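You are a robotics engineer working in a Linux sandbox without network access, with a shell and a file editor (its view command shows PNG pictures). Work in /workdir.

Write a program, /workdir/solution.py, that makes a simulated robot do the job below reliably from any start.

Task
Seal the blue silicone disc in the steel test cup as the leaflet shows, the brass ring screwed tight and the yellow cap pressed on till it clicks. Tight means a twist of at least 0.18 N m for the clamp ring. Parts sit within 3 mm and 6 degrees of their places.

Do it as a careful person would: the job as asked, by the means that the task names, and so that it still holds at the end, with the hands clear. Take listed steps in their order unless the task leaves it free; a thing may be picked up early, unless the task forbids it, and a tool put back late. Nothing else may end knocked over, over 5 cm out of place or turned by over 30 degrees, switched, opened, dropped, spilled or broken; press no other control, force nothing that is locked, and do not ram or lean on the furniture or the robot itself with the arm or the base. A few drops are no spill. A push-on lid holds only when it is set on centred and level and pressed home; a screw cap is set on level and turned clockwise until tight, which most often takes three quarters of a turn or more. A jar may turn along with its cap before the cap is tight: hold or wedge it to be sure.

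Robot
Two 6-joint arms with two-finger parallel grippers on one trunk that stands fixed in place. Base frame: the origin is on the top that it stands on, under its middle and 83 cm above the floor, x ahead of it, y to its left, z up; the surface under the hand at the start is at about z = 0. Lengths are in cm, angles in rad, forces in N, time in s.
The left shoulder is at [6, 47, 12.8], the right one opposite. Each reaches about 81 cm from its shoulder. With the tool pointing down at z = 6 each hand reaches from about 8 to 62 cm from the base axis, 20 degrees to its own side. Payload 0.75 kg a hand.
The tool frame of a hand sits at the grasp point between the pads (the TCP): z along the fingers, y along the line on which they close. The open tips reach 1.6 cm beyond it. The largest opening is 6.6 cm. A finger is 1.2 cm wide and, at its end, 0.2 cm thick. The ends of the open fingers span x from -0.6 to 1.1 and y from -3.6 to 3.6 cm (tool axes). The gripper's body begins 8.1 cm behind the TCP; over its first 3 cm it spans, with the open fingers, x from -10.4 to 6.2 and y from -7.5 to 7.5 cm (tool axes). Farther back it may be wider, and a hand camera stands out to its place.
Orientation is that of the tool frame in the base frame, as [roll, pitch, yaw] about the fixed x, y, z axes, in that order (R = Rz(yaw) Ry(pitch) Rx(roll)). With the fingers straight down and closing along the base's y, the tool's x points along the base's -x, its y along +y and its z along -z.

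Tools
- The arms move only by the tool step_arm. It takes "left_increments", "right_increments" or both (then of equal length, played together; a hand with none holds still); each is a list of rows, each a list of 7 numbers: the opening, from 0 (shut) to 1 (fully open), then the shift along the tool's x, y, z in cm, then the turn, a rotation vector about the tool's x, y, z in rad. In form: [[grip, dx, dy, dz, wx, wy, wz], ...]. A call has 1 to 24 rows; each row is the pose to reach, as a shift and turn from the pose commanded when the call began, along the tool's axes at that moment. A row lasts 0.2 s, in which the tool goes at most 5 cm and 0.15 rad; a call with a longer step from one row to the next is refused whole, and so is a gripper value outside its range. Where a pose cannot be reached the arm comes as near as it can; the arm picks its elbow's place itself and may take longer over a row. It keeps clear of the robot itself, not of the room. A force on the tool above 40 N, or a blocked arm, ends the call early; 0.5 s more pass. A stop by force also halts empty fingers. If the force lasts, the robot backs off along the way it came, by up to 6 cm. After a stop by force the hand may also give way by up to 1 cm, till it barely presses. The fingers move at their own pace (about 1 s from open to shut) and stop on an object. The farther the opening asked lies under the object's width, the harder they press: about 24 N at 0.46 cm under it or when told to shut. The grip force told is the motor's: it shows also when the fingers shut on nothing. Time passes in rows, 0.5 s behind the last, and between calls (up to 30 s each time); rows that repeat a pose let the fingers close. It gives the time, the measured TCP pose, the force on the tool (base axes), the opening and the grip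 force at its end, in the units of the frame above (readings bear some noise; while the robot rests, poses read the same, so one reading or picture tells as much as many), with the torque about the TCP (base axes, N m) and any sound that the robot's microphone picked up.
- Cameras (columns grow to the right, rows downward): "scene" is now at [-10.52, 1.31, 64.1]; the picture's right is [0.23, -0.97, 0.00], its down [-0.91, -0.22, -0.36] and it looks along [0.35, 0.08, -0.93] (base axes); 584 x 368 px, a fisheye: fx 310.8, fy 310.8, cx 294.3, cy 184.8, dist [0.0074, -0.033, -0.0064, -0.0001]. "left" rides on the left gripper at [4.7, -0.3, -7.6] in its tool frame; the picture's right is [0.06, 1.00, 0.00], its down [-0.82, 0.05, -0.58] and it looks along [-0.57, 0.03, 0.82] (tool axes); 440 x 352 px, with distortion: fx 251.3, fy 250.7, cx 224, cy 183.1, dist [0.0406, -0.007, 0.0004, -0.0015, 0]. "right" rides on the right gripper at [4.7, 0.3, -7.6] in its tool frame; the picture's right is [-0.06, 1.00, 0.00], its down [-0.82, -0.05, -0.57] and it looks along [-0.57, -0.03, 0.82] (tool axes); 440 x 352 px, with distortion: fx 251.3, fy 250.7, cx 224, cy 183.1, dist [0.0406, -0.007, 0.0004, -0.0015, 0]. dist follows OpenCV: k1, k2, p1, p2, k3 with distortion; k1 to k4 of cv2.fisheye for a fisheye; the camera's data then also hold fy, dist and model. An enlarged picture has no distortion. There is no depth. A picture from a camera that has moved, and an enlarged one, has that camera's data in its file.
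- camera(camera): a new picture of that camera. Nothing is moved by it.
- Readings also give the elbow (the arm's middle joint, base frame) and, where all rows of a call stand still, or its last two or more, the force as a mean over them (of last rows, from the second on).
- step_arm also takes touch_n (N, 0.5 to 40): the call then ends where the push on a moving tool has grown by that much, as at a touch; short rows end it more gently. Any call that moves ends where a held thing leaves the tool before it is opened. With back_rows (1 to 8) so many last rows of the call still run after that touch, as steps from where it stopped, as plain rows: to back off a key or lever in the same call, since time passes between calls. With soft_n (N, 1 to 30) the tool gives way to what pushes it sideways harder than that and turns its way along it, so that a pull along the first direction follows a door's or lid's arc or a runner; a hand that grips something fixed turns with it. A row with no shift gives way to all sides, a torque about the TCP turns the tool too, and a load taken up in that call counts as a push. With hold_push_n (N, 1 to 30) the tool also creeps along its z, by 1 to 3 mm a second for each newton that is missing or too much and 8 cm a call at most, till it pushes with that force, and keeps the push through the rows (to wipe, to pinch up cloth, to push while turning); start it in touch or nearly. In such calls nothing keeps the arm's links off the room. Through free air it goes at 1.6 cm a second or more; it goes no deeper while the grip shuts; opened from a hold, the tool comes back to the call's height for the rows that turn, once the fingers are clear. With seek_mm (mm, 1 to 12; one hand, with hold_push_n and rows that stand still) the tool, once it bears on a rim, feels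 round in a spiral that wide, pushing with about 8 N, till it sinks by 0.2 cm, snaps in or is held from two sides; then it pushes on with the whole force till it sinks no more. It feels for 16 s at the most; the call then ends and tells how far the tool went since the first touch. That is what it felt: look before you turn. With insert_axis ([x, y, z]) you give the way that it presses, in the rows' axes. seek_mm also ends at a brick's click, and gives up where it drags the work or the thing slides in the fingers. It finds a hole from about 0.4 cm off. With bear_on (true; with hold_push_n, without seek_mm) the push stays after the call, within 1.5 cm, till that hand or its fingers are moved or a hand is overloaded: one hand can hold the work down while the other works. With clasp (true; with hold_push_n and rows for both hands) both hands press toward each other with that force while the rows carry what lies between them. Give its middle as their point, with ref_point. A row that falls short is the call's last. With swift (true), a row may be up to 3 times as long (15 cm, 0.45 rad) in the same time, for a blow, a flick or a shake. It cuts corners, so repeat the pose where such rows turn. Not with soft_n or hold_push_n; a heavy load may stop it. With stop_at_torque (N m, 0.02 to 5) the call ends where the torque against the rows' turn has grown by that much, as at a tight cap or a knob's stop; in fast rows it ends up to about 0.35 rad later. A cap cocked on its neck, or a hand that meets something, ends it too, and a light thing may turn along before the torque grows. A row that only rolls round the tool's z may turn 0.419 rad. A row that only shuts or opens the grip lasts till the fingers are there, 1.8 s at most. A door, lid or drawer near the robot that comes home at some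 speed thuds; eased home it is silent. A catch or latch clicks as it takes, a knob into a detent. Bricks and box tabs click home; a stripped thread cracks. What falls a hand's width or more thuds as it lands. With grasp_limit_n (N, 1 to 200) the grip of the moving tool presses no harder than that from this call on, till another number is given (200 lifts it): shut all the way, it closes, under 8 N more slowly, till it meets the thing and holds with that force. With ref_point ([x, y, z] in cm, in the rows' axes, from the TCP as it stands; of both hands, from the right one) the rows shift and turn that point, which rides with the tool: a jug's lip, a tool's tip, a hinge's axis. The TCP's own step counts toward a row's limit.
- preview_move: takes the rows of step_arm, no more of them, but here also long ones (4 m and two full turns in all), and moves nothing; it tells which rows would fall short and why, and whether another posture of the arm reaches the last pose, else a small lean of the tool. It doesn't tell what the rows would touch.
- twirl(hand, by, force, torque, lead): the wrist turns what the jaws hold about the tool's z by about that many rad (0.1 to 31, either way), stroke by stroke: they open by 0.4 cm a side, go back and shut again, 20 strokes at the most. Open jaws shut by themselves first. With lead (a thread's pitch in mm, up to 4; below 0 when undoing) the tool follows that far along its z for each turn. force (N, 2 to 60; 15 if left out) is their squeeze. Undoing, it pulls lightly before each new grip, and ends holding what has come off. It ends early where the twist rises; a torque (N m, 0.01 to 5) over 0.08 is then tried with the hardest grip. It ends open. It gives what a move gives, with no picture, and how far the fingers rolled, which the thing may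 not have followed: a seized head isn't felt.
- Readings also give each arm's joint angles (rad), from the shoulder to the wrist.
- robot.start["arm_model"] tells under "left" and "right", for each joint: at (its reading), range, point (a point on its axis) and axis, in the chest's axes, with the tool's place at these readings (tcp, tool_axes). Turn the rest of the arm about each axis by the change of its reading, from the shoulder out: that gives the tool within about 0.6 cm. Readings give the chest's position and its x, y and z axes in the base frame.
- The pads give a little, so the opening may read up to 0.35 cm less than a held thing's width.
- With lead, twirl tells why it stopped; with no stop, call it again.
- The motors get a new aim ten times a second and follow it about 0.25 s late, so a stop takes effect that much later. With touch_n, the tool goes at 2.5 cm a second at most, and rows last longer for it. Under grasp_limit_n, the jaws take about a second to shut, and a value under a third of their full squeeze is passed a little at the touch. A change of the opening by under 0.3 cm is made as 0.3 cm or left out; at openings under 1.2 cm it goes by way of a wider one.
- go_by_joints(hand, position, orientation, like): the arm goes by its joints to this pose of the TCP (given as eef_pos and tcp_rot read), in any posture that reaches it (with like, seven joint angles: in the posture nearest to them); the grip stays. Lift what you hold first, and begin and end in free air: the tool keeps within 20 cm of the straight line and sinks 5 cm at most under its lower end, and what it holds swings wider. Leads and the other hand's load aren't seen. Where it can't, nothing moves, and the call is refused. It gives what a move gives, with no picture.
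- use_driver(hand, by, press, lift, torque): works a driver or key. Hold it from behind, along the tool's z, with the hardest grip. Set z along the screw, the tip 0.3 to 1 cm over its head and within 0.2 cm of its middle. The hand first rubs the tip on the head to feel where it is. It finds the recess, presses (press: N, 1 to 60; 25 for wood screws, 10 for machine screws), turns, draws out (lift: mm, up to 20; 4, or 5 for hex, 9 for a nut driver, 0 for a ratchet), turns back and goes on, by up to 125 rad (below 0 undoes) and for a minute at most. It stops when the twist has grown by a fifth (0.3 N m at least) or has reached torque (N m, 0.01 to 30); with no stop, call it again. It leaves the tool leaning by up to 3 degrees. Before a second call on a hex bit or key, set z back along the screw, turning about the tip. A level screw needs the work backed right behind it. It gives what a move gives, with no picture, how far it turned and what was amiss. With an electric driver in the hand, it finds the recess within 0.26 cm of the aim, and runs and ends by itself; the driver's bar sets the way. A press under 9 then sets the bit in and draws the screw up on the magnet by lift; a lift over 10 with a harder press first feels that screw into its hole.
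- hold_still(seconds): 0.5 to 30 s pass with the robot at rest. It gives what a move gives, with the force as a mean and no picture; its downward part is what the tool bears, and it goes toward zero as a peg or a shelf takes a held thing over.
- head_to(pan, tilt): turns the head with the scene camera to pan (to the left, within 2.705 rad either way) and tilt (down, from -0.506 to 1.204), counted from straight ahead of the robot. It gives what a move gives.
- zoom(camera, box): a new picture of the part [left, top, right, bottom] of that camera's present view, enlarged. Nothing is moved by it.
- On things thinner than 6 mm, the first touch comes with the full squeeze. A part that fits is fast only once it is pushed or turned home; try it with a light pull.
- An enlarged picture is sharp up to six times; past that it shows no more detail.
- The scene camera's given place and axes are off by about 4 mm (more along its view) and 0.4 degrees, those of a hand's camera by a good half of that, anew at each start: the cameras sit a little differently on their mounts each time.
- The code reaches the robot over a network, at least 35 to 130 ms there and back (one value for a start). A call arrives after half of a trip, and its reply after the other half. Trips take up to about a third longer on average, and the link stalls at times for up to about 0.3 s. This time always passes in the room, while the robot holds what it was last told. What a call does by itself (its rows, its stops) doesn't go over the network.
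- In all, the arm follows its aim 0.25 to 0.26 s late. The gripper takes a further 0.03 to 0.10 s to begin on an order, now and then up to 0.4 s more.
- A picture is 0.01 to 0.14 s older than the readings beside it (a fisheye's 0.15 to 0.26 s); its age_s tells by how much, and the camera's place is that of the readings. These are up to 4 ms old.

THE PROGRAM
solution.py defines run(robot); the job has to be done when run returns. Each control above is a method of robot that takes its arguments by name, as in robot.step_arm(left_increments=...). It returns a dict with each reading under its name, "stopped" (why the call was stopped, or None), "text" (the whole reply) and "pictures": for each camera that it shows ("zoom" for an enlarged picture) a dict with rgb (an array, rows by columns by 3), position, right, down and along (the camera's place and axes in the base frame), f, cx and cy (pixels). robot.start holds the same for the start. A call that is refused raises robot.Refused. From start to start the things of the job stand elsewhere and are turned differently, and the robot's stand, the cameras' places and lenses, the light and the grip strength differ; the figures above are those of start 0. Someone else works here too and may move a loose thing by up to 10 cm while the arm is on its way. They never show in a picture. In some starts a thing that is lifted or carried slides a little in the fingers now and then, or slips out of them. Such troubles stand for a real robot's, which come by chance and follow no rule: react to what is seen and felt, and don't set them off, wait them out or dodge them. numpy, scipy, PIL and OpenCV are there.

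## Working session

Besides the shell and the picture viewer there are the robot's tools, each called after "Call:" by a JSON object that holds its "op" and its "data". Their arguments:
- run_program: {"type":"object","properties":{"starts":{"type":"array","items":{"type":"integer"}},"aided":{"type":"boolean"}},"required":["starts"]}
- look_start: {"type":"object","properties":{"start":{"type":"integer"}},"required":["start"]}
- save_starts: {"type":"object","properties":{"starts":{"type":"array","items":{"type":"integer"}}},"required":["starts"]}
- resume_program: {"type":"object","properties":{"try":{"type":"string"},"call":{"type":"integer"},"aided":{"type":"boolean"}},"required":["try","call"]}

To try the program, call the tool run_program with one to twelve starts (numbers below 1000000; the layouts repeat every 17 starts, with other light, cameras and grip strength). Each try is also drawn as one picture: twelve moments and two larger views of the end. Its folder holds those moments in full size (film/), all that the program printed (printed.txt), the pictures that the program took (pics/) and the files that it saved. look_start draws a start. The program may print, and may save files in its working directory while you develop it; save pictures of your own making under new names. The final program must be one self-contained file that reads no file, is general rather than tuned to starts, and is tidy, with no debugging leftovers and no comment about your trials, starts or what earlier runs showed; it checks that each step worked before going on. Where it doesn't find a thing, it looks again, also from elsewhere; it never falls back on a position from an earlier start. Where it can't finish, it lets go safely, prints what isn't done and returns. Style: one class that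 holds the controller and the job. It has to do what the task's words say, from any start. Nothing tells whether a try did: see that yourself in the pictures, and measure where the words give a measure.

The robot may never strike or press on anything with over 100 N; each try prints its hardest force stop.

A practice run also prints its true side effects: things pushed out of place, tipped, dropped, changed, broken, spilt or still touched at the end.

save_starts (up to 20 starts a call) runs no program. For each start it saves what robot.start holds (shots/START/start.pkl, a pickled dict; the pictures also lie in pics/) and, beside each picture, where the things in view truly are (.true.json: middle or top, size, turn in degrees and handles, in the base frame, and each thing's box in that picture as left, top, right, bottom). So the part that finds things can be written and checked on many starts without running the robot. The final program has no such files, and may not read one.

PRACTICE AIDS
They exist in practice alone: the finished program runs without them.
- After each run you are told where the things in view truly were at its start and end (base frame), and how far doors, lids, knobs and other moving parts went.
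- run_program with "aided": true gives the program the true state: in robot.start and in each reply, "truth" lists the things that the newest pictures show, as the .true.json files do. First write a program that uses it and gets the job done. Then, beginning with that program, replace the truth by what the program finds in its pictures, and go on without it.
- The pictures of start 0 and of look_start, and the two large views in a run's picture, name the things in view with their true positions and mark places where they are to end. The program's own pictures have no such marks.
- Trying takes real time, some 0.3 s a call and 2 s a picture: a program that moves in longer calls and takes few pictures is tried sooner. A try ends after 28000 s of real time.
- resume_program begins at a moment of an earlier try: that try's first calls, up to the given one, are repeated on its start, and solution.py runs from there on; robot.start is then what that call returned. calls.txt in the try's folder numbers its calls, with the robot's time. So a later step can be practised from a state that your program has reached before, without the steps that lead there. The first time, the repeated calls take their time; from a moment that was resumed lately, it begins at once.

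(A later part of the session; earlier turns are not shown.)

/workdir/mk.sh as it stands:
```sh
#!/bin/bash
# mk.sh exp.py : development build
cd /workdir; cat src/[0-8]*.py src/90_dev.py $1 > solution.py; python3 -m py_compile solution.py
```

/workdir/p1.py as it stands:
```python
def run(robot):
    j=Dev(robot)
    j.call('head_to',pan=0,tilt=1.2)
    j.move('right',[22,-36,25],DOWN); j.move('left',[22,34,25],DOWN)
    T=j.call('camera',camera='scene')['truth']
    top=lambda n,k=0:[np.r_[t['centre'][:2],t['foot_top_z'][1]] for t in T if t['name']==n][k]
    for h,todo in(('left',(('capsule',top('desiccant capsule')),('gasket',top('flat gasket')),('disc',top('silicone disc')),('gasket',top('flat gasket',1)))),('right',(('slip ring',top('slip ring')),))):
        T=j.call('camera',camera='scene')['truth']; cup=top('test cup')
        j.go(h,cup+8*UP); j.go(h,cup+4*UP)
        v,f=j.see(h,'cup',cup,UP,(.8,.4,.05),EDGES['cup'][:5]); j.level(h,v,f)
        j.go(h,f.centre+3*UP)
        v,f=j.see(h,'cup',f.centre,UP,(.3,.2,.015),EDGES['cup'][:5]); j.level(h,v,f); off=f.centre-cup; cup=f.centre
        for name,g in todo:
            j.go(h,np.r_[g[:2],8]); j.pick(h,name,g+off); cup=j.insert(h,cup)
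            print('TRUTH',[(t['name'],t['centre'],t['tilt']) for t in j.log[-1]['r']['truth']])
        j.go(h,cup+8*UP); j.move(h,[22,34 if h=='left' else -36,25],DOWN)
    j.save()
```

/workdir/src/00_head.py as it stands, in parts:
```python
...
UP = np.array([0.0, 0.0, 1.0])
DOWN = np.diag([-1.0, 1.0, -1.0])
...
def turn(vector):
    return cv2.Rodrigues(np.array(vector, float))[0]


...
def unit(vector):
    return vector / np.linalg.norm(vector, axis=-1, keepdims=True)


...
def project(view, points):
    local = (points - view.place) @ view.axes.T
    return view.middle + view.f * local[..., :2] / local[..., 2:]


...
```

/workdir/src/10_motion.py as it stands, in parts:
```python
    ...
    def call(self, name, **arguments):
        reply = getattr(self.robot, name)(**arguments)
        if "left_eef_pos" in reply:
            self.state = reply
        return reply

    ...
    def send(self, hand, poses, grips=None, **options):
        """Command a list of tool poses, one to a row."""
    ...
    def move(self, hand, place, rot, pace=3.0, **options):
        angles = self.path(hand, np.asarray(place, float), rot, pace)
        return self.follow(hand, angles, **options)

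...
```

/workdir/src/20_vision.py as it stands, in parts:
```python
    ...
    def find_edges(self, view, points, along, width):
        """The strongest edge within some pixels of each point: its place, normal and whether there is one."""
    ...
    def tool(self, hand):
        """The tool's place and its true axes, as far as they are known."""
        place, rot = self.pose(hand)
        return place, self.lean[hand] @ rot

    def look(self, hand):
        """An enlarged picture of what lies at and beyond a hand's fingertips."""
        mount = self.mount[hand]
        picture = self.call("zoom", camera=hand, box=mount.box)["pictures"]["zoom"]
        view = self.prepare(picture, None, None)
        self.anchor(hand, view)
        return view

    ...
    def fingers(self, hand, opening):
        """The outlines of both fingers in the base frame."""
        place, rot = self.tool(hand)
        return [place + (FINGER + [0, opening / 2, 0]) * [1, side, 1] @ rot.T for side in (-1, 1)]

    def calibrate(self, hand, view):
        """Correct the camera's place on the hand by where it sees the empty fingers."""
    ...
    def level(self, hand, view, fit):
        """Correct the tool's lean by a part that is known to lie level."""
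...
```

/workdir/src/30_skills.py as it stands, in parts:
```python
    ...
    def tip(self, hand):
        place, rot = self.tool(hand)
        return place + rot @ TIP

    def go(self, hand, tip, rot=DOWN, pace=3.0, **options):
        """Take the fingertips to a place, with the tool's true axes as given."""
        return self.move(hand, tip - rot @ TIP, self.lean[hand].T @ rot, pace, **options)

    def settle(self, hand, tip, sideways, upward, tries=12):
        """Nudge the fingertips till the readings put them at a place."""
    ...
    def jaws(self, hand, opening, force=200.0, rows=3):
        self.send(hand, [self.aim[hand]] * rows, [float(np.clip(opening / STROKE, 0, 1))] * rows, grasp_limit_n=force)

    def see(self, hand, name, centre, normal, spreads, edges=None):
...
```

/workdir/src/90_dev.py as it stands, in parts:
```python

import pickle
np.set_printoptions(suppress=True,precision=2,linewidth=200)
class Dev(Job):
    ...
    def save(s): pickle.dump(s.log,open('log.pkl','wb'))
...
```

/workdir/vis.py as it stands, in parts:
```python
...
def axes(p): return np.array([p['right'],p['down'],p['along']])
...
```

Call:
{"op": "run_program", "data": {"starts": [13,6], "aided": true}}

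```text
start 13: the program crashed; ended at 65 s after 42 calls; force stops 0; side effects: none; picture: runs/027_start13/film.png
truly, at the start (base frame, cm): test cup middle [20.8, 0.0, 2.2], turned 59.0 degrees; desiccant capsule middle [31.0, 20.4, 1.8], turned -94.0 degrees; flat gasket middle [23.5, 21.0, 1.7], turned -94.0 degrees; silicone disc middle [23.0, 13.0, 1.7], turned -94.0 degrees; flat gasket middle [30.4, 12.4, 1.7], turned -94.0 degrees; slip ring middle [23.5, -14.0, 2.0], turned -95.0 degrees; clamp ring middle [28.9, -32.0, 1.2], turned -61.0 degrees; dust cap middle [9.1, -29.7, 0.6], turned -138.0 degrees; parts board middle [26.1, -18.3, 0.9], turned -95.0 degrees; parts board middle [26.2, 16.7, 0.9], turned -94.0 degrees; table sign middle [54.0, 28.0, 5.5], turned -174.0 degrees; sealed pad case middle [32.2, -42.5, 1.6], turned -86.0 degrees; sealed button tin middle [23.5, -42.5, 1.7], turned -97.0 degrees; parts board middle [27.0, -42.5, 0.4], turned -90.0 degrees; leaflet middle [70.4, -8.0, 13.3], turned -103.0 degrees
truly, at the end (base frame, cm): test cup middle [20.8, 0.0, 2.2], turned 59.0 degrees; desiccant capsule middle [20.8, 0.1, 2.0], turned -94.0 degrees; flat gasket middle [23.5, 21.0, 1.7], turned -94.0 degrees; silicone disc middle [23.0, 13.0, 1.7], turned -94.0 degrees; flat gasket middle [30.4, 12.4, 1.7], turned -94.0 degrees; slip ring middle [23.5, -14.0, 2.0], turned -95.0 degrees; clamp ring middle [28.9, -32.0, 1.2], turned -61.0 degrees; dust cap middle [9.1, -29.7, 0.6], turned -138.0 degrees; parts board middle [26.2, 16.7, 0.9], turned -94.0 degrees; parts board middle [26.1, -18.3, 0.9], turned -95.0 degrees; sealed button tin middle [23.5, -42.5, 1.7], turned -97.0 degrees; parts board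 middle [27.0, -42.5, 0.4], turned -90.0 degrees; sealed pad case middle [32.2, -42.5, 1.6], turned -86.0 degrees; sixth island drawer middle [8.2, -16.0, -17.1], slid to 0.0 (shut 0.0, open 36.0); table sign middle [54.0, 28.0, 5.5], turned -174.0 degrees
truly, parts that move: sixth island drawer slides from 0 (shut) to 360 (open) mm: 0 at the start, 0 to 0 on the way, 0 at the end
  calibrate (np.float64(1.0), array([ 0.2 ,  0.01, -0.18]))
8 16s cup in tool-TIP [ 0.39 -0.77  3.98] tilt [-0.25  1.68] q 0.91 seen 1.00 at [20.21 -0.68  4.23]
10 19s cup in tool-TIP [0.   0.17 2.95] tilt [0.05 0.14] q 0.92 seen 1.00 at [20.18 -0.54  4.28]
13 24s capsule in tool-TIP [-0.37  0.21  3.95] tilt [-0.86 -0.31] q 0.81 seen 1.00 at [30.71 20.05  2.59]
15 27s capsule in tool-TIP [0.15 0.15 0.94] tilt [-0.8  -0.36] q 0.81 seen 1.00 at [30.71 20.04  2.58]
17 29s capsule in tool-TIP [ 0.1   0.01 -0.76] tilt [-0.73 -0.56] q 0.86 seen 1.00 at [30.64 20.09  2.64]
  shut 2.89 6.6
20 34s capsule in tool-TIP [ 0.14  0.01 -0.78] tilt [-0.25 -0.84] q 0.82 seen 0.81 at [30.58 20.04  2.95]
22 37s capsule in tool-TIP [ 0.14  0.01 -0.77] tilt [-1.18 -0.45] q 0.83 seen 0.81 at [30.66 20.05  5.98]
25 42s capsule in tool-TIP [ 0.14  0.01 -0.77] tilt [-1.42 -1.2 ] q 0.83 seen 0.81 at [20.24 -0.6   8.54]
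25 42s cup in tool-TIP [0.24 0.05 3.5 ] tilt [-0.08 -0.09] q 0.89 seen 0.73 at [20.17 -0.52  4.26]
  miss [-0.07  0.09 -1.75]
32 52s capsule in tool-TIP [ 0.14  0.01 -0.78] tilt [-1.15 -0.59] q 0.82 seen 0.81 at [20.17 -0.46  6.76]
32 52s cup in tool-TIP [ 0.14 -0.03  1.72] tilt [-0.02 -0.05] q 0.94 seen 0.66 at [20.19 -0.51  4.26]
  miss [ 0.01 -0.04 -1.57]
39 62s capsule in tool-TIP [ 0.15  0.01 -0.8 ] tilt [-0.4  -0.54] q 0.84 seen 0.81 at [20.2  -0.46  5.15]
39 62s cup in tool-TIP [ 0.16 -0.02  0.1 ] tilt [ 0.01 -0.11] q 0.94 seen 0.76 at [20.19 -0.49  4.26]
  miss [-0.01 -0.03  0.05]
42 65s cup in tool-TIP [-0.07 -0.24  2.5 ] tilt [-0.06 -0.12] q 0.91 seen 0.95 at [20.15 -0.48  4.26]
Traceback (most recent call last):
  File "solution.py", line 586, in run
    print('TRUTH',[(t['name'],t['centre'],t['tilt']) for t in j.log[-1]['r']['truth']])
                                          ~^^^^^^^^
KeyError: 'tilt'

start 6: the program crashed; ended at 66 s after 45 calls; force stops 0; side effects: none; picture: runs/027_start6/film.png
truly, at the start (base frame, cm): test cup middle [21.6, -0.3, 2.2], turned 150.0 degrees; desiccant capsule middle [30.0, 21.3, 1.8], turned -77.0 degrees; flat gasket middle [22.7, 19.6, 1.7], turned -77.0 degrees; silicone disc middle [24.5, 11.9, 1.7], turned -77.0 degrees; flat gasket middle [31.8, 13.6, 1.7], turned -77.0 degrees; slip ring middle [16.7, -14.3, 2.0], turned -90.0 degrees; clamp ring middle [33.3, -25.2, 1.2], turned -86.0 degrees; dust cap middle [13.5, -26.2, 1.4], turned -4.0 degrees; parts board middle [26.5, 16.4, 0.9], turned -77.0 degrees; parts board middle [19.7, -18.3, 0.9], turned -90.0 degrees; table sign middle [54.0, 28.0, 5.5], turned -174.0 degrees; sealed pad case middle [32.2, -42.5, 1.6],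 turned -86.0 degrees; parts board middle [27.0, -42.5, 0.4], turned -90.0 degrees; sealed button tin middle [23.5, -42.5, 1.7], turned -97.0 degrees; leaflet middle [73.7, -2.9, 13.3], turned -97.0 degrees; wiring chart middle [65.0, 42.7, 17.6], turned 180.0 degrees
truly, at the end (base frame, cm): test cup middle [21.6, -0.3, 2.2], turned 150.0 degrees; desiccant capsule middle [21.6, -0.2, 2.0], turned -77.0 degrees; flat gasket middle [22.7, 19.6, 1.7], turned -77.0 degrees; silicone disc middle [24.5, 11.9, 1.7], turned -77.0 degrees; flat gasket middle [31.8, 13.6, 1.7], turned -77.0 degrees; slip ring middle [16.7, -14.3, 2.0], turned -90.0 degrees; clamp ring middle [33.3, -25.2, 1.2], turned -86.0 degrees; dust cap middle [13.5, -26.2, 1.4], turned -4.0 degrees; parts board middle [26.5, 16.4, 0.9], turned -77.0 degrees; parts board middle [19.7, -18.3, 0.9], turned -90.0 degrees; sealed button tin middle [23.5, -42.5, 1.7], turned -97.0 degrees; parts board middle [27.0, -42.5, 0.4], turned -90.0 degrees; sealed pad case middle [32.2, -42.5, 1.6], turned -86.0 degrees; sixth island drawer middle [8.2, -16.0, -17.1], slid to 0.0 (shut 0.0, open 36.0); table sign middle [54.0, 28.0, 5.5], turned -174.0 degrees
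truly, parts that move: sixth island drawer slides from 0 (shut) to 360 (open) mm: 0 at the start, 0 to 0 on the way, 0 at the end
  calibrate (np.float64(0.9659090909090909), array([ 0.54, -0.09, -0.21]))
8 15s cup in tool-TIP [-0.57 -0.51  4.11] tilt [-5.31 -1.16] q 0.88 seen 1.00 at [21.94 -0.66  4.09]
10 18s cup in tool-TIP [ 0.04 -0.22  2.91] tilt [-0.13  0.38] q 0.88 seen 1.00 at [21.43 -0.97  4.3 ]
13 24s capsule in tool-TIP [-0.18  0.65  4.18] tilt [ 0.6  -1.53] q 0.72 seen 1.00 at [30.06 21.29  2.64]
15 26s capsule in tool-TIP [-0.02 -0.48  0.73] tilt [ 0.94 -1.35] q 0.74 seen 1.00 at [29.93 21.15  2.63]
20 32s capsule in tool-TIP [ 0.03 -0.07 -0.76] tilt [ 1.21 -1.51] q 0.81 seen 1.00 at [29.93 21.03  2.65]
  shut 2.86 7.1
23 37s capsule in tool-TIP [-0.07 -0.01 -0.78] tilt [ 1.49 -2.27] q 0.83 seen 0.79 at [30.08 21.02  3.18]
25 39s capsule in tool-TIP [-0.08 -0.01 -0.76] tilt [ 1.15 -2.09] q 0.82 seen 0.80 at [30.02 20.98  6.05]
28 44s capsule in tool-TIP [-0.08 -0.01 -0.76] tilt [ 0.57 -2.76] q 0.84 seen 0.80 at [21.72 -0.87  8.26]
28 44s cup in tool-TIP [ 0.24 -0.05  3.17] tilt [-0.  -0.1] q 0.88 seen 0.73 at [21.43 -0.87  4.33]
  miss [-0.3   0.01 -1.42]
36 55s capsule in tool-TIP [-0.07 -0.01 -0.77] tilt [ 1.09 -2.15] q 0.82 seen 0.80 at [21.43 -0.86  6.93]
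36 55s cup in tool-TIP [-0.03 -0.01  1.85] tilt [ 0.08 -0.13] q 0.89 seen 0.66 at [21.38 -0.85  4.31]
  miss [-0.05  0.   -1.7 ]
42 62s capsule in tool-TIP [-0.07 -0.01 -0.79] tilt [ 1.41 -2.46] q 0.83 seen 0.79 at [21.32 -0.85  5.24]
42 62s cup in tool-TIP [-0.08 -0.06  0.13] tilt [ 0.22 -0.02] q 0.96 seen 0.73 at [21.34 -0.89  4.32]
  miss [ 0.01 -0.04  0.02]
45 66s cup in tool-TIP [-0.15 -0.14  2.61] tilt [-0.08 -0.08] q 0.92 seen 0.97 at [21.39 -0.88  4.31]
Traceback (most recent call last):
  File "solution.py", line 586, in run
    print('TRUTH',[(t['name'],t['centre'],t['tilt']) for t in j.log[-1]['r']['truth']])
                                          ~^^^^^^^^
KeyError: 'tilt'
```

```bash
cd /workdir; python3 - <<'E'
s=open('src/90_dev.py').read()
s=s.replace("import pickle\n","import pickle,builtins\n_dbg=open('dbg.txt','w')\ndef print(*a,**k): builtins.print(*a,file=_dbg,flush=True)\n")
open('src/90_dev.py','w').write(s)
E
sed -i "s/t\['tilt'\])/t.get('tilt'))/" p1.py; ./mk.sh p1.py
```

```text
(no output)
```

Call:
{"op": "run_program", "data": {"starts": [13,6], "aided": true}}

```text
start 13: the program ran to its end; ended at 327 s after 229 calls; force stops 0; side effects: none; picture: runs/028_start13/film.png
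truly, at the start (base frame, cm): test cup middle [20.8, 0.0, 2.2], turned 59.0 degrees; desiccant capsule middle [31.0, 20.4, 1.8], turned -94.0 degrees; flat gasket middle [23.5, 21.0, 1.7], turned -94.0 degrees; silicone disc middle [23.0, 13.0, 1.7], turned -94.0 degrees; flat gasket middle [30.4, 12.4, 1.7], turned -94.0 degrees; slip ring middle [23.5, -14.0, 2.0], turned -95.0 degrees; clamp ring middle [28.9, -32.0, 1.2], turned -61.0 degrees; dust cap middle [9.1, -29.7, 0.6], turned -138.0 degrees; parts board middle [26.1, -18.3, 0.9], turned -95.0 degrees; parts board middle [26.2, 16.7, 0.9], turned -94.0 degrees; table sign middle [54.0, 28.0, 5.5], turned -174.0 degrees; sealed pad case middle [32.2, -42.5, 1.6], turned -86.0 degrees; sealed button tin middle [23.5, -42.5, 1.7], turned -97.0 degrees; parts board middle [27.0, -42.5, 0.4], turned -90.0 degrees; leaflet middle [70.4, -8.0, 13.3], turned -103.0 degrees
truly, at the end (base frame, cm): test cup middle [20.8, 0.0, 2.2], turned 59.0 degrees; desiccant capsule middle [20.8, -0.1, 2.0], turned -105.0 degrees; flat gasket middle [20.8, 0.0, 3.4], turned -94.0 degrees; silicone disc middle [20.8, 0.0, 3.6], turned -94.0 degrees; flat gasket middle [20.8, 0.0, 3.8], turned -98.0 degrees; slip ring middle [20.8, 0.0, 4.2], turned -96.0 degrees; clamp ring middle [28.9, -32.0, 1.2], turned -61.0 degrees; dust cap middle [9.1, -29.7, 0.6], turned -138.0 degrees; sealed button tin middle [23.5, -42.5, 1.7], turned -97.0 degrees; parts board middle [27.0, -42.5, 0.4], turned -90.0 degrees; sealed pad case middle [32.2, -42.5, 1.6], turned -86.0 degrees; parts board middle [26.2, 16.7, 0.9], turned -94.0 degrees; parts board middle [26.1, -18.3, 0.9], turned -95.0 degrees; rubber strip middle [35.0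, 60.0, 1.9], turned 180.0 degrees; parts board middle [35.0, 60.5, 0.8], turned 180.0 degrees; table sign middle [54.0, 28.0, 5.5], turned -174.0 degrees
truly, parts that move: sixth island drawer slides from 0 (shut) to 360 (open) mm: 0 at the start, 0 to 0 on the way, 0 at the end

start 6: the program crashed; ended at 336 s after 282 calls; force stops 0; side effects: none; picture: runs/028_start6/film.png
truly, at the start (base frame, cm): test cup middle [21.6, -0.3, 2.2], turned 150.0 degrees; desiccant capsule middle [30.0, 21.3, 1.8], turned -77.0 degrees; flat gasket middle [22.7, 19.6, 1.7], turned -77.0 degrees; silicone disc middle [24.5, 11.9, 1.7], turned -77.0 degrees; flat gasket middle [31.8, 13.6, 1.7], turned -77.0 degrees; slip ring middle [16.7, -14.3, 2.0], turned -90.0 degrees; clamp ring middle [33.3, -25.2, 1.2], turned -86.0 degrees; dust cap middle [13.5, -26.2, 1.4], turned -4.0 degrees; parts board middle [26.5, 16.4, 0.9], turned -77.0 degrees; parts board middle [19.7, -18.3, 0.9], turned -90.0 degrees; table sign middle [54.0, 28.0, 5.5], turned -174.0 degrees; sealed pad case middle [32.2, -42.5, 1.6], turned -86.0 degrees; parts board middle [27.0, -42.5, 0.4], turned -90.0 degrees; sealed button tin middle [23.5, -42.5, 1.7], turned -97.0 degrees; leaflet middle [73.7, -2.9, 13.3], turned -97.0 degrees; wiring chart middle [65.0, 42.7, 17.6], turned 180.0 degrees
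truly, at the end (base frame, cm): test cup middle [21.6, -0.3, 2.2], turned 150.0 degrees; desiccant capsule middle [21.5, -0.3, 2.0], turned -74.0 degrees; flat gasket middle [21.6, -0.3, 3.4], turned -88.0 degrees; silicone disc middle [21.6, -0.3, 3.6], turned -76.0 degrees; flat gasket middle [31.8, 13.4, 1.7], turned -77.0 degrees; slip ring middle [16.7, -14.3, 2.0], turned -90.0 degrees; clamp ring middle [33.3, -25.2, 1.2], turned -86.0 degrees; dust cap middle [13.5, -26.2, 1.4], turned -4.0 degrees; parts board middle [26.5, 16.4, 0.9], turned -77.0 degrees; sealed button tin middle [23.5, -42.5, 1.7], turned -97.0 degrees; parts board middle [27.0, -42.5, 0.4], turned -90.0 degrees; sealed pad case middle [32.2, -42.5, 1.6], turned -86.0 degrees; table sign middle [54.0, 28.0, 5.5], turned -174.0 degrees; parts board middle [19.7, -18.3, 0.9], turned -90.0 degrees; leaflet middle [73.7, -2.9, 13.3], turned -97.0 degrees; sixth island drawer middle [8.2, -16.0, -17.1], slid to 0.0 (shut 0.0, open 36.0)
truly, parts that move: sixth island drawer slides from 0 (shut) to 360 (open) mm: 0 at the start, 0 to 0 on the way, 0 at the end
Traceback (most recent call last):
  File "solution.py", line 587, in run
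    j.go(h,np.r_[g[:2],8]); j.pick(h,name,g+off); cup=j.insert(h,cup)
                            ~~~~~~^^^^^^^^^^^^^^
  File "solution.py", line 514, in pick
    self.see_held(hand)
    ~~~~~~~~~~~~~^^^^^^
  File "solution.py", line 520, in see_held
    view, fit = self.see(hand, held.name, place + rot @ held.centre, rot @ held.normal, spreads)
                               ^^^^^^^^^
AttributeError: 'NoneType' object has no attribute 'name'
```

```bash
cd /workdir; for d in runs/028*; do echo $d; tail -n +19 $d/dbg.txt | grep -vE "cup in tool" | sed 's/in tool-TIP//; s/seen.*//' | cut -c1-260; done
```

```text
runs/028_start13
46 70s capsule  [ 0.05  0.01 -0.78] tilt [-0.71 -0.33] q 0.85 
  miss [-0.02  0.01  0.03]
TRUTH [('test cup', [20.8, 0.0, 2.2], 0), ('desiccant capsule', [20.8, -0.1, 2.0], 0), ('flat gasket', [23.5, 21.0, 1.7], 0), ('silicone disc', [23.0, 13.0, 1.7], 0), ('flat gasket', [30.4, 12.4, 1.7], 0), ('slip ring', [23.5, -14.0, 2.0], 0), ('clamp ring', [
52 79s gasket  [-0.17 -0.09  4.21] tilt [-0.4  -0.07] q 1.00 
54 81s gasket  [0.03 0.07 0.75] tilt [-0.48 -0.2 ] q 0.94 
59 88s gasket  [ 0.02 -0.06 -0.45] tilt [-0.44 -0.28] q 0.83 
  pinch 0 4.19 0.39999999999999997
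66 99s gasket  [ 0.04  0.01 -0.41] tilt [-0.2   0.23] q 0.78 
68 102s gasket  [ 0.05  0.01 -0.4 ] tilt [-1.   -0.16] q 0.74 
71 107s gasket  [ 0.06  0.01 -0.42] tilt [-0.84 -1.05] q 0.79 
  miss [ 0.15 -0.3  -0.74]
76 113s gasket  [ 0.05  0.01 -0.41] tilt [-0.88 -0.35] q 0.77 
  miss [-0.05 -0.05 -0.43]
80 118s gasket  [ 0.04  0.01 -0.4 ] tilt [-0.87 -0.21] q 0.78 
  miss [-0.03 -0.04 -0.02]
TRUTH [('test cup', [20.8, 0.0, 2.2], 0), ('desiccant capsule', [20.8, -0.1, 2.0], 0), ('flat gasket', [20.8, 0.0, 3.4], 0), ('silicone disc', [23.0, 13.0, 1.7], 0), ('flat gasket', [30.4, 12.4, 1.7], 0), ('slip ring', [23.5, -14.0, 2.0], 0), ('clamp ring', [2
86 126s disc  [-0.13 -0.36  3.83] tilt [-0.02  0.05] q 0.98 
88 128s disc  [ 0.08 -0.    0.67] tilt [-0.2   0.08] q 0.93 
92 133s disc  [-0.01 -0.02 -0.33] tilt [-0.57 -0.06] q 0.71 
  shut 4.16 2.2
95 138s disc  [-0.1   0.01 -0.32] tilt [-0.39  0.27] q 0.93 
97 141s disc  [-0.1   0.   -0.29] tilt [-1.31 -0.34] q 0.95 
100 145s disc  [-0.08  0.01 -0.33] tilt [-1.8  -0.62] q 0.86 
  miss [-0.03 -0.11 -1.09]
108 156s disc  [-0.07  0.01 -0.34] tilt [-1.86 -0.24] q 0.96 
  miss [ 0.04  0.04 -0.38]
114 163s disc  [-0.07  0.01 -0.34] tilt [-1.98 -0.26] q 0.91 
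  miss [ 0.04  0.02 -0.08]
TRUTH [('test cup', [20.8, 0.0, 2.2], 0), ('desiccant capsule', [20.8, -0.1, 2.0], 0), ('flat gasket', [20.8, 0.0, 3.4], 0), ('silicone disc', [20.8, 0.0, 3.6], 0), ('flat gasket', [30.4, 12.4, 1.7], 0), ('slip ring', [23.5, -14.0, 2.0], 0), ('clamp ring', [28
120 172s gasket  [-0.1   0.26  3.86] tilt [-0.42 -0.03] q 0.99 
122 174s gasket  [ 0.13 -0.11  0.93] tilt [-0.48 -0.23] q 0.98 
129 183s gasket  [ 0.05  0.04 -0.53] tilt [-0.39 -0.33] q 0.79 
135 191s gasket  [ 0.04  0.   -0.37] tilt [-0.37 -0.37] q 0.85 
  pinch 0 4.19 0.8666666666666667
142 197s gasket  [ 0.02  0.01 -0.35] tilt [-0.43 -0.31] q 0.80 
144 200s gasket  [ 0.04  0.01 -0.35] tilt [-1.49 -0.21] q 0.71 
147 205s gasket  [ 0.05  0.01 -0.36] tilt [-1.61 -0.49] q 0.74 
  miss [ 0.01  0.01 -1.27]
  UNSETTLED 18,17 20,-6 13,-6 14,-4 13,-6 7,-6 9,-7 12,-7 16,-7 5,-7 7,-8 11,-8
161 224s gasket  [ 0.04  0.01 -0.36] tilt [-0.92 -1.08] q 0.72 
  miss [ 0.03 -0.09 -0.42]
173 240s gasket  [ 0.14 -0.02 -0.  ] tilt [ 3.54 -0.57] q 0.50 
  miss [0.07 0.01 0.03]
  UNSETTLED 7,3 9,2 5,1 7,-0 6,-0 8,-0 14,-0 18,-3 9,-2 16,-3 6,-1 8,-1
186 258s gasket  [ 0.13 -0.09  0.15] tilt [ 2.6  -0.16] q 0.72 
  miss [ 0.05  0.01 -0.04]
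TRUTH [('test cup', [20.8, 0.0, 2.2], 0), ('desiccant capsule', [20.8, -0.1, 2.0], 0), ('flat gasket', [20.8, 0.0, 3.4], 0), ('silicone disc', [20.8, 0.0, 3.6], 0), ('flat gasket', [20.8, 0.0, 3.8], 0), ('slip ring', [23.5, -14.0, 2.0], 0), ('clamp ring', [28.
  calibrate (np.float64(0.9047619047619048), array([0.02, 0.07, 0.  ]))
  calibrate (np.float64(0.9047619047619048), array([ 0., -0., -0.]))
  calibrate (np.float64(0.9166666666666666), array([-0.01, -0.  ,  0.01]))
200 283s slip ring  [-0.1  -0.01  4.12] tilt [-0.15 -0.02] q 0.95 
  calibrate (np.float64(0.8958333333333334), array([ 0., -0., -0.]))
202 286s slip ring  [ 0.02 -0.18  0.82] tilt [-0.27 -0.06] q 0.95 
  calibrate (np.float64(0.9479166666666666), array([ 0., -0., -0.]))
204 288s slip ring  [-0.01  0.04 -0.66] tilt [-0.37 -0.11] q 0.90 
  shut 4.13 3.5
207 293s slip ring  [-0.   -0.01 -0.66] tilt [-0.61 -0.33] q 0.91 
209 295s slip ring  [-0.   -0.01 -0.66] tilt [-0.61  0.17] q 0.74 
212 300s slip ring  [-0.   -0.01 -0.67] tilt [-0.4   0.19] q 0.92 
  miss [-0.03  0.33 -1.88]
220 311s slip ring  [ 0.   -0.01 -0.67] tilt [-0.64 -0.04] q 0.94 
  miss [-0.02 -0.01 -0.45]
224 316s slip ring  [ 0.   -0.01 -0.68] tilt [-0.5  -0.05] q 0.95 
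  miss [0.   0.03 0.  ]
  calibrate (np.float64(0.8854166666666666), array([-0.04,  0.  ,  0.08]))
TRUTH [('test cup', [20.8, 0.0, 2.2], 0), ('desiccant capsule', [20.8, -0.1, 2.0], 0), ('flat gasket', [20.8, 0.0, 3.4], 0), ('silicone disc', [20.8, 0.0, 3.6], 0), ('flat gasket', [20.8, 0.0, 3.8], 0), ('slip ring', [20.8, 0.0, 4.2], 0), ('clamp ring', [28.9,
runs/028_start6
65 92s capsule  [ 0.03 -0.01 -0.74] tilt [ 1.68 -1.59] q 0.80 
  miss [-0.07  0.03  0.01]
71 99s capsule  [ 0.03 -0.01 -0.75] tilt [ 1.92 -1.96] q 0.80 
  miss [ 0.03 -0.03 -0.02]
TRUTH [('test cup', [21.6, -0.3, 2.2], 0), ('desiccant capsule', [21.5, -0.3, 2.0], 0), ('flat gasket', [22.7, 19.6, 1.7], 0), ('silicone disc', [24.5, 11.9, 1.7], 0), ('flat gasket', [31.8, 13.6, 1.7], 0), ('slip ring', [16.7, -14.3, 2.0], 0), ('clamp ring', 
77 107s gasket  [-0.35  0.04  3.9 ] tilt [ 0.29 -0.28] q 0.98 
79 110s gasket  [-0.   -0.06  0.71] tilt [ 0.53 -0.35] q 0.88 
83 114s gasket  [-0.02 -0.08 -0.38] tilt [ 0.83 -0.36] q 0.79 
  pinch 0 4.18 0.26666666666666666
91 121s gasket  [-0.14  0.04 -0.45] tilt [1.21 0.  ] q 0.76 
  pinch 1 4.19 0.8333333333333334
98 127s gasket  [-0.14  0.   -0.43] tilt [ 0.34 -0.73] q 0.80 
100 130s gasket  [-0.12  0.01 -0.45] tilt [ 0.4  -0.33] q 0.67 
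103 135s gasket  [-0.11  0.   -0.48] tilt [ 0.72 -1.78] q 0.74 
  miss [-0.35 -0.22 -0.68]
112 146s gasket  [-0.11  0.01 -0.48] tilt [ 0.28 -0.89] q 0.74 
  miss [-0.04 -0.06 -0.29]
  UNSETTLED 7,-29 17,0 10,-2 10,-8 9,-8 9,-9 7,-8 7,-8 7,-7 6,-6 7,-7 10,-9
125 162s gasket  [-0.13  0.01 -0.46] tilt [ 0.24 -1.05] q 0.73 
  miss [ 0.02  0.01 -0.05]
TRUTH [('test cup', [21.6, -0.3, 2.2], 0), ('desiccant capsule', [21.5, -0.3, 2.0], 0), ('flat gasket', [21.6, -0.3, 3.4], 0), ('silicone disc', [24.5, 11.9, 1.7], 0), ('flat gasket', [31.8, 13.6, 1.7], 0), ('slip ring', [16.7, -14.3, 2.0], 0), ('clamp ring', 
131 170s disc  [-0.18 -0.22  4.02] tilt [ 0.2 -0.3] q 0.98 
133 172s disc  [ 0.03 -0.08  0.76] tilt [0.17 0.21] q 0.95 
141 182s disc  [-0.03  0.05 -0.33] tilt [0.18 0.06] q 0.73 
  shut 4.1 4.5
144 187s disc  [-0.01  0.01 -0.33] tilt [0.77 0.14] q 0.95 
146 189s disc  [-0.    0.01 -0.31] tilt [-0.53 -0.22] q 0.88 
149 194s disc  [ 0.01  0.01 -0.35] tilt [-0.67 -1.24] q 0.84 
  miss [-0.02 -0.05 -1.16]
156 202s disc  [ 0.02  0.01 -0.35] tilt [-0.91 -1.09] q 0.92 
  miss [ 0.03  0.04 -0.32]
163 211s disc  [ 0.03  0.01 -0.37] tilt [-0.04 -0.58] q 0.85 
  miss [ 0.03 -0.11 -0.09]
165 212s disc  [ 0.03  0.01 -0.36] tilt [-0.21 -0.33] q 0.96 
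  miss [-0.05  0.07 -0.09]
171 220s disc  [ 0.03  0.01 -0.36] tilt [-0.28 -0.54] q 0.86 
  miss [0.03 0.   0.01]
TRUTH [('test cup', [21.6, -0.3, 2.2], 0), ('desiccant capsule', [21.5, -0.3, 2.0], 0), ('flat gasket', [21.6, -0.3, 3.4], 0), ('silicone disc', [21.6, -0.3, 3.6], 0), ('flat gasket', [31.8, 13.6, 1.7], 0), ('slip ring', [16.7, -14.3, 2.0], 0), ('clamp ring', 
177 228s gasket  [-0.09  0.27  4.14] tilt [ 0.15 -0.54] q 0.97 
179 230s gasket  [-0.02  0.02  0.84] tilt [ 0.49 -0.81] q 0.91 
184 236s gasket  [-0.01 -0.04 -0.47] tilt [ 0.62 -0.83] q 0.75 
  pinch 0 4.19 0.03333333333333333
195 247s gasket  [-0.02 -0.03 -0.37] tilt [ 0.56 -0.73] q 0.82 
  pinch 1 4.19 0.20000000000000004
203 254s gasket  [-0.03  0.01 -0.39] tilt [ 0.65 -0.9 ] q 0.81 
  pinch 2 4.19 0.06666666666666667
216 268s gasket  [ 0.01 -0.01 -0.37] tilt [ 0.72 -0.78] q 0.79 
  pinch 3 4.19 0.03333333333333333
228 280s gasket  [-0.01 -0.08 -0.43] tilt [ 0.58 -0.79] q 0.80 
  pinch 4 4.19 0.0
239 292s gasket  [ 0.01 -0.03 -0.4 ] tilt [ 0.77 -0.88] q 0.80 
  pinch 5 4.19 0.06666666666666667
249 301s gasket  [ 0.02 -0.03 -0.44] tilt [ 0.65 -0.89] q 0.77 
  pinch 6 4.19 0.0
260 313s gasket  [-0.09  0.07 -0.45] tilt [ 0.69 -0.93] q 0.73 
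  pinch 7 4.19 0.13333333333333333
273 327s gasket  [ 0.08 -0.13 -0.45] tilt [ 0.65 -0.67] q 0.72 
275 328s gasket  [-0.    0.05 -0.43] tilt [ 0.5 -1.1] q 0.68 
  pinch 8 4.19 0.03333333333333333
```

```bash
cd /workdir; cat > p6.py <<'E'
def run(robot):
    j=Dev(robot); j.show=lambda *a:None
    j.move('right',[22,-36,25],DOWN)
    h='left'
    j.go(h,np.array([27,17,6.]))
    v=j.look(h); print(j.calibrate(h,v))
    def gap():
        v=j.look(h); w0=j.state['left_opening']; x=np.array([0,0,w0])
        share=np.linspace(.1,.9,24)[:,None]
        def geo(x):
            lines=[(f[k],f[k+1]-f[k]) for f in j.fingers(h,x[2]) for k in (0,2,3)]
            return np.vstack([a+share*b for a,b in lines])+x[:2]@v.axes[:2],np.vstack([unit(b)+0*share for _,b in lines])
        for width in(5,3,2):
            spots,nor,found,seen=j.find_edges(v,*geo(x),width)
            x=least_squares(lambda x:((project(v,geo(x)[0])-spots)*nor).sum(1)[found],x,loss='cauchy',f_scale=.5).x
        return '%.3f'%x[2]
    st=lambda:'%.2f/%.1f'%(j.state['left_opening'],j.state['left_finger_force'])
    for w0 in(4.6,4.8,5.2,3.5):
        for w in np.arange(4.10,4.245,.02):
            j.jaws(h,w0+.4*(w0<4.7),200,1); j.jaws(h,w0,200,1); j.jaws(h,w,200,2); a=st(); g=gap(); j.send(h,[j.aim[h]]); b=st(); j.call('hold_still',seconds=3); 
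            print(w0,'%.2f'%w,a,g,b,st(),gap() if w0==4.8 else '')
    j.save()
E
./mk.sh p6.py
```

```text
(no output)
```

Call:
{"op": "run_program", "data": {"starts": [6]}}

```text
start 6: the program ran to its end; ended at 244 s after 203 calls; force stops 0; side effects: none; picture: runs/029_start6/film.png
truly, at the start (base frame, cm): test cup middle [21.6, -0.3, 2.2], turned 150.0 degrees; desiccant capsule middle [30.0, 21.3, 1.8], turned -77.0 degrees; flat gasket middle [22.7, 19.6, 1.7], turned -77.0 degrees; silicone disc middle [24.5, 11.9, 1.7], turned -77.0 degrees; flat gasket middle [31.8, 13.6, 1.7], turned -77.0 degrees; slip ring middle [16.7, -14.3, 2.0], turned -90.0 degrees; clamp ring middle [33.3, -25.2, 1.2], turned -86.0 degrees; dust cap middle [13.5, -26.2, 1.4], turned -4.0 degrees; parts board middle [26.5, 16.4, 0.9], turned -77.0 degrees; parts board middle [19.7, -18.3, 0.9], turned -90.0 degrees; table sign middle [54.0, 28.0, 5.5], turned -174.0 degrees; sealed pad case middle [32.2, -42.5, 1.6], turned -86.0 degrees; parts board middle [27.0, -42.5, 0.4], turned -90.0 degrees; sealed button tin middle [23.5, -42.5, 1.7], turned -97.0 degrees; leaflet middle [73.7, -2.9, 13.3], turned -97.0 degrees; wiring chart middle [65.0, 42.7, 17.6], turned 180.0 degrees
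truly, at the end (base frame, cm): test cup middle [21.6, -0.3, 2.2], turned 150.0 degrees; desiccant capsule middle [30.0, 21.3, 1.8], turned -77.0 degrees; flat gasket middle [22.7, 19.6, 1.7], turned -77.0 degrees; silicone disc middle [24.5, 11.9, 1.7], turned -77.0 degrees; flat gasket middle [31.8, 13.6, 1.7], turned -77.0 degrees; slip ring middle [16.7, -14.3, 2.0], turned -90.0 degrees; clamp ring middle [33.3, -25.2, 1.2], turned -86.0 degrees; dust cap middle [13.5, -26.2, 1.4], turned -4.0 degrees; parts board middle [26.5, 16.4, 0.9], turned -77.0 degrees; sealed button tin middle [23.5, -42.5, 1.7], turned -97.0 degrees; parts board middle [27.0, -42.5, 0.4], turned -90.0 degrees; sealed pad case middle [32.2, -42.5, 1.6], turned -86.0 degrees; table sign middle [54.0, 28.0, 5.5], turned -174.0 degrees; parts board middle [19.7, -18.3, 0.9], turned -90.0 degrees; rubber strip middle [35.0, 60.0, 1.9], turned 180.0 degrees; parts board middle [35.0, 60.5, 0.8], turned 180.0 degrees
```

```bash
cd /workdir; cat runs/029*/dbg.txt
```

```text
(np.float64(0.9886363636363636), array([ 0.54, -0.09, -0.2 ]))
4.6 4.10 4.10/0.0 4.119 4.10/0.0 4.10/0.0 
4.6 4.12 4.10/0.0 4.119 4.10/0.0 4.10/0.1 
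4.6 4.14 4.10/0.1 4.118 4.10/0.1 4.10/0.1 
4.6 4.16 4.19/0.1 4.218 4.19/0.1 4.19/0.0 
4.6 4.18 4.19/0.0 4.219 4.19/0.0 4.19/0.0 
4.6 4.20 4.19/0.1 4.219 4.19/0.1 4.19/0.0 
4.6 4.22 4.19/0.0 4.218 4.19/0.1 4.19/0.1 
4.6 4.24 4.19/0.0 4.218 4.19/0.0 4.19/0.1 
4.8 4.10 4.10/0.1 4.118 4.10/0.1 4.10/0.1 4.118
4.8 4.12 4.10/0.0 4.118 4.10/0.0 4.10/0.0 4.118
4.8 4.14 4.10/0.1 4.118 4.10/0.2 4.10/0.0 4.118
4.8 4.16 4.19/0.0 4.217 4.19/0.1 4.19/0.0 4.218
4.8 4.18 4.19/0.0 4.218 4.19/0.1 4.19/0.1 4.217
4.8 4.20 4.19/0.1 4.218 4.19/0.0 4.19/0.1 4.218
4.8 4.22 4.19/0.0 4.217 4.19/0.0 4.19/0.1 4.217
4.8 4.24 4.19/0.1 4.218 4.19/0.0 4.19/0.0 4.218
5.2 4.10 4.10/0.1 4.118 4.10/0.1 4.10/0.0 
5.2 4.12 4.10/0.0 4.118 4.10/0.0 4.10/0.0 
5.2 4.14 4.10/0.1 4.118 4.10/0.1 4.10/0.1 
5.2 4.16 4.19/0.0 4.218 4.19/0.1 4.19/0.0 
5.2 4.18 4.19/0.0 4.219 4.19/0.1 4.19/0.1 
5.2 4.20 4.19/0.0 4.218 4.19/0.0 4.19/0.0 
5.2 4.22 4.19/0.1 4.218 4.19/0.0 4.19/0.1 
5.2 4.24 4.19/0.0 4.218 4.19/0.2 4.19/0.1 
3.5 4.10 4.10/0.1 4.118 4.10/0.0 4.10/0.0 
3.5 4.12 4.10/0.2 4.118 4.10/0.1 4.10/0.1 
3.5 4.14 4.10/0.1 4.118 4.10/0.0 4.10/0.1 
3.5 4.16 4.19/0.2 4.218 4.19/0.0 4.19/0.0 
3.5 4.18 4.19/0.1 4.219 4.19/0.1 4.19/0.0 
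3.5 4.20 4.19/0.1 4.218 4.19/0.1 4.19/0.0 
3.5 4.22 4.19/0.0 4.219 4.19/0.1 4.19/0.1 
3.5 4.24 4.19/0.0 4.218 4.19/0.0 4.19/0.1 
```

```bash
cd /workdir; cat > p7.py <<'E'
def run(robot):
    j=Dev(robot); j.show=lambda *a:None
    j.call('head_to',pan=0,tilt=1.2)
    j.move('right',[22,-36,25],DOWN); j.move('left',[22,34,25],DOWN)
    T=j.call('camera',camera='scene')['truth']
    top=lambda n,k=0:[np.r_[t['centre'][:2],t['foot_top_z'][1]] for t in T if t['name']==n][k]
    h='left'; cup=top('desiccant capsule')
    st=lambda:'%.2f/%.1f'%(j.state['left_opening'],j.state['left_finger_force'])
    j.go(h,cup+4*UP)
    v,f=j.see(h,'capsule',cup,UP,(.8,.4,.05)); j.level(h,v,f); off=f.centre-cup
    name='gasket'; g=top('flat gasket',1)+off; depth=.5
    j.grip[h]=.8; j.go(h,g+2*UP); v,f=j.see(h,name,g,UP,(.5,.3,.015)); g=f.centre
    def gap():
        v=j.look(h); w0=j.state['left_opening']; x=np.array([0,0,w0])
        share=np.linspace(.1,.9,24)[:,None]
        def geo(x):
            lines=[(f[k],f[k+1]-f[k]) for f in j.fingers(h,x[2]) for k in (0,3)]
            return np.vstack([a+share*b for a,b in lines])+x[:2]@v.axes[:2],np.vstack([unit(b)+0*share for _,b in lines])
        for width in(5,3,2):
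            spots,nor,found,seen=j.find_edges(v,*geo(x),width)
            x=least_squares(lambda x:((project(v,geo(x)[0])-spots)*nor).sum(1)[found],x,loss='cauchy',f_scale=.5).x
        return 'gap %.3f dy %.3f'%(x[2],x[0])
    def gyaw():
        ts=[t for e in j.log[::-1] for t in e['r'].get('truth',[]) or [] if t['name']=='flat gasket' and np.hypot(*(t['centre']-top('flat gasket',1))[:2])<2]
        return ts[0]['yaw']
    def force(n=3):
        o=[]
        for _ in range(n): j.send(h,[j.aim[h]]); o.append(st())
        return ' '.join(o)
    j.jaws(h,4.2,200,2); print('free',gap()); j.jaws(h,5.2,200,2)
    for want in np.arange(0,22.5,2.5):
        y0=gyaw(); yaw=(y0+11.25)%22.5-11.25+want
        rot=turn(UP*np.radians(yaw))@DOWN
        j.go(h,g-depth*UP,rot,pace=.7); v,f=j.see(h,name,g,UP,(.2,.1,.015)); g=f.centre
        j.settle(h,g-depth*UP,.07,.1); print('rel',want,'off',(j.tool(h)[1].T@(g-j.tip(h))))
        for w,lim in((4.2,200),(4.16,200),(4.2,200),(4.1,1)):
            j.jaws(h,4.8,200,1); j.jaws(h,w,lim,2+2*(lim<2)); a=st(); print('  ',w,a,force(),gap(),'dyaw',gyaw()-y0)
        j.jaws(h,5.2,200,2)
    j.jaws(h,5.2,200,1); j.go(h,g+4*UP)
    j.save()
E
./mk.sh p7.py
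```

```text
(no output)
```

Call:
{"op": "run_program", "data": {"starts": [6], "aided": true}}

```text
start 6: the program ran to its end; ended at 234 s after 272 calls; force stops 0; side effects: none; picture: runs/030_start6/film.png
truly, at the start (base frame, cm): test cup middle [21.6, -0.3, 2.2], turned 150.0 degrees; desiccant capsule middle [30.0, 21.3, 1.8], turned -77.0 degrees; flat gasket middle [22.7, 19.6, 1.7], turned -77.0 degrees; silicone disc middle [24.5, 11.9, 1.7], turned -77.0 degrees; flat gasket middle [31.8, 13.6, 1.7], turned -77.0 degrees; slip ring middle [16.7, -14.3, 2.0], turned -90.0 degrees; clamp ring middle [33.3, -25.2, 1.2], turned -86.0 degrees; dust cap middle [13.5, -26.2, 1.4], turned -4.0 degrees; parts board middle [26.5, 16.4, 0.9], turned -77.0 degrees; parts board middle [19.7, -18.3, 0.9], turned -90.0 degrees; table sign middle [54.0, 28.0, 5.5], turned -174.0 degrees; sealed pad case middle [32.2, -42.5, 1.6], turned -86.0 degrees; parts board middle [27.0, -42.5, 0.4], turned -90.0 degrees; sealed button tin middle [23.5, -42.5, 1.7], turned -97.0 degrees; leaflet middle [73.7, -2.9, 13.3], turned -97.0 degrees; wiring chart middle [65.0, 42.7, 17.6], turned 180.0 degrees
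truly, at the end (base frame, cm): test cup middle [21.6, -0.3, 2.2], turned 150.0 degrees; desiccant capsule middle [30.1, 21.1, 1.8], turned -77.0 degrees; flat gasket middle [22.8, 19.5, 1.7], turned -77.0 degrees; silicone disc middle [24.5, 11.6, 1.7], turned -77.0 degrees; flat gasket middle [31.7, 13.3, 1.7], turned -85.0 degrees; slip ring middle [16.7, -14.3, 2.0], turned -90.0 degrees; clamp ring middle [33.3, -25.2, 1.2], turned -86.0 degrees; dust cap middle [13.5, -26.2, 1.4], turned -4.0 degrees; parts board middle [26.6, 16.2, 0.9], turned -78.0 degrees; sealed button tin middle [23.5, -42.5, 1.7], turned -97.0 degrees; parts board middle [27.0, -42.5, 0.4], turned -90.0 degrees; sealed pad case middle [32.2, -42.5, 1.6], turned -86.0 degrees; table sign middle [54.0, 28.0, 5.5], turned -174.0 degrees; parts board middle [19.7, -18.3, 0.9], turned -90.0 degrees; leaflet middle [73.7, -2.9, 13.3], turned -97.0 degrees; wiring chart middle [65.0, 42.7, 17.6], turned 180.0 degrees
truly, parts that move: sixth island drawer slides from 0 (shut) to 360 (open) mm: 0 at the start, 0 to 0 on the way, 0 at the end
```

```bash
cd /workdir; cat runs/030*/dbg.txt
```

```text
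  calibrate (np.float64(0.9318181818181818), array([ 0.54, -0.09, -0.2 ]))
  calibrate (np.float64(1.0), array([-0.03, -0.  ,  0.07]))
free gap 4.205 dy 0.001
rel 0.0 off [ 0.03  0.03 -0.54]
   4.2 4.19/0.0 4.19/0.0 4.19/0.1 4.19/0.1 gap 4.206 dy 0.004 dyaw 0.0
   4.16 4.19/0.0 4.19/0.1 4.19/0.0 4.19/0.1 gap 4.206 dy 0.004 dyaw 0.0
   4.2 4.19/0.1 4.19/0.1 4.19/0.0 4.19/0.1 gap 4.206 dy 0.004 dyaw -1.0
   4.1 4.16/1.6 4.16/1.9 4.16/1.8 4.16/1.8 gap 4.170 dy 0.004 dyaw -1.0
rel 2.5 off [-0.04  0.06 -0.5 ]
   4.2 4.18/0.4 4.18/0.2 4.18/0.1 4.18/0.9 gap 4.176 dy 0.004 dyaw -4.0
   4.16 4.18/0.1 4.18/0.1 4.18/0.1 4.18/0.0 gap 4.177 dy 0.004 dyaw -5.0
   4.2 4.18/0.2 4.18/0.2 4.18/0.1 4.18/0.0 gap 4.176 dy 0.004 dyaw -3.0
   4.1 4.10/0.8 4.10/1.6 4.10/1.8 4.10/1.5 gap 4.119 dy 0.003 dyaw -3.0
rel 5.0 off [ 0.   -0.   -0.52]
   4.2 4.21/0.0 4.21/0.1 4.21/0.0 4.21/0.1 gap 4.219 dy 0.004 dyaw 0.0
   4.16 4.12/0.2 4.12/0.2 4.12/0.2 4.12/0.4 gap 4.127 dy 0.004 dyaw 0.0
   4.2 4.21/0.1 4.21/0.0 4.21/0.1 4.21/0.0 gap 4.226 dy 0.004 dyaw 0.0
   4.1 4.10/5.6 4.10/5.6 4.10/5.4 4.10/5.0 gap 4.107 dy 0.004 dyaw 0.0
rel 7.5 off [ 0.04  0.01 -0.52]
   4.2 4.19/0.2 4.19/0.0 4.19/0.0 4.19/0.0 gap 4.207 dy 0.004 dyaw 0.0
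   4.16 4.19/0.2 4.21/0.0 4.21/0.4 4.21/0.1 gap 4.217 dy 0.004 dyaw 1.0
   4.2 4.21/0.7 4.21/0.9 4.21/0.5 4.21/0.2 gap 4.230 dy 0.004 dyaw 1.0
   4.1 4.12/0.0 4.12/0.0 4.12/0.1 4.12/0.0 gap 4.132 dy 0.004 dyaw 1.0
rel 10.0 off [-0.02 -0.04 -0.57]
   4.2 4.21/0.1 4.21/0.0 4.21/0.0 4.21/0.1 gap 4.230 dy 0.003 dyaw 0.0
   4.16 4.16/1.6 4.16/1.1 4.16/1.3 4.16/0.9 gap 4.163 dy 0.003 dyaw 1.0
   4.2 4.16/0.2 4.16/0.2 4.16/0.1 4.16/0.3 gap 4.166 dy 0.003 dyaw 1.0
   4.1 4.14/2.7 4.14/2.9 4.14/2.8 4.14/3.1 gap 4.146 dy 0.004 dyaw 1.0
rel 12.5 off [-0.    0.06 -0.42]
   4.2 4.25/0.0 4.25/0.0 4.25/0.0 4.25/0.0 gap 4.245 dy 0.003 dyaw 0.0
   4.16 4.18/1.3 4.18/1.8 4.18/1.4 4.18/0.6 gap 4.181 dy 0.003 dyaw 0.0
   4.2 4.19/0.2 4.19/0.9 4.19/0.5 4.19/0.6 gap 4.197 dy 0.003 dyaw -2.0
   4.1 4.18/3.0 4.18/2.4 4.18/2.5 4.18/2.9 gap 4.181 dy 0.003 dyaw -2.0
rel 15.0 off [ 0.03  0.01 -0.41]
   4.2 4.19/0.7 4.19/0.6 4.19/0.6 4.19/0.8 gap 4.197 dy 0.003 dyaw 0.0
   4.16 4.19/0.1 4.19/0.4 4.19/0.4 4.19/0.1 gap 4.203 dy 0.003 dyaw 0.0
   4.2 4.19/0.5 4.19/0.2 4.19/0.3 4.19/0.2 gap 4.205 dy 0.003 dyaw 0.0
   4.1 4.18/2.2 4.18/2.2 4.18/2.0 4.18/3.4 gap 4.184 dy 0.003 dyaw 0.0
rel 17.5 off [ 0.01 -0.05 -0.56]
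   4.2 4.19/0.6 4.19/0.5 4.19/0.3 4.19/0.9 gap 4.201 dy 0.004 dyaw 0.0
   4.16 4.19/0.0 4.19/0.1 4.19/0.2 4.19/0.3 gap 4.204 dy 0.004 dyaw 0.0
   4.2 4.19/0.1 4.19/0.0 4.19/0.0 4.19/0.1 gap 4.206 dy 0.003 dyaw 0.0
   4.1 4.18/2.3 4.18/2.6 4.18/2.6 4.18/2.7 gap 4.179 dy 0.004 dyaw -3.0
rel 20.0 off [ 0.05 -0.03 -0.46]
   4.2 4.19/0.9 4.19/0.5 4.19/1.1 4.19/1.0 gap 4.197 dy 0.003 dyaw 0.0
   4.16 4.19/0.1 4.19/0.1 4.19/0.1 4.19/0.0 gap 4.202 dy 0.004 dyaw 0.0
   4.2 4.19/0.1 4.19/0.0 4.19/0.0 4.19/0.1 gap 4.202 dy 0.003 dyaw 0.0
   4.1 4.18/2.7 4.18/2.6 4.18/2.5 4.18/2.9 gap 4.179 dy 0.004 dyaw -1.0
```

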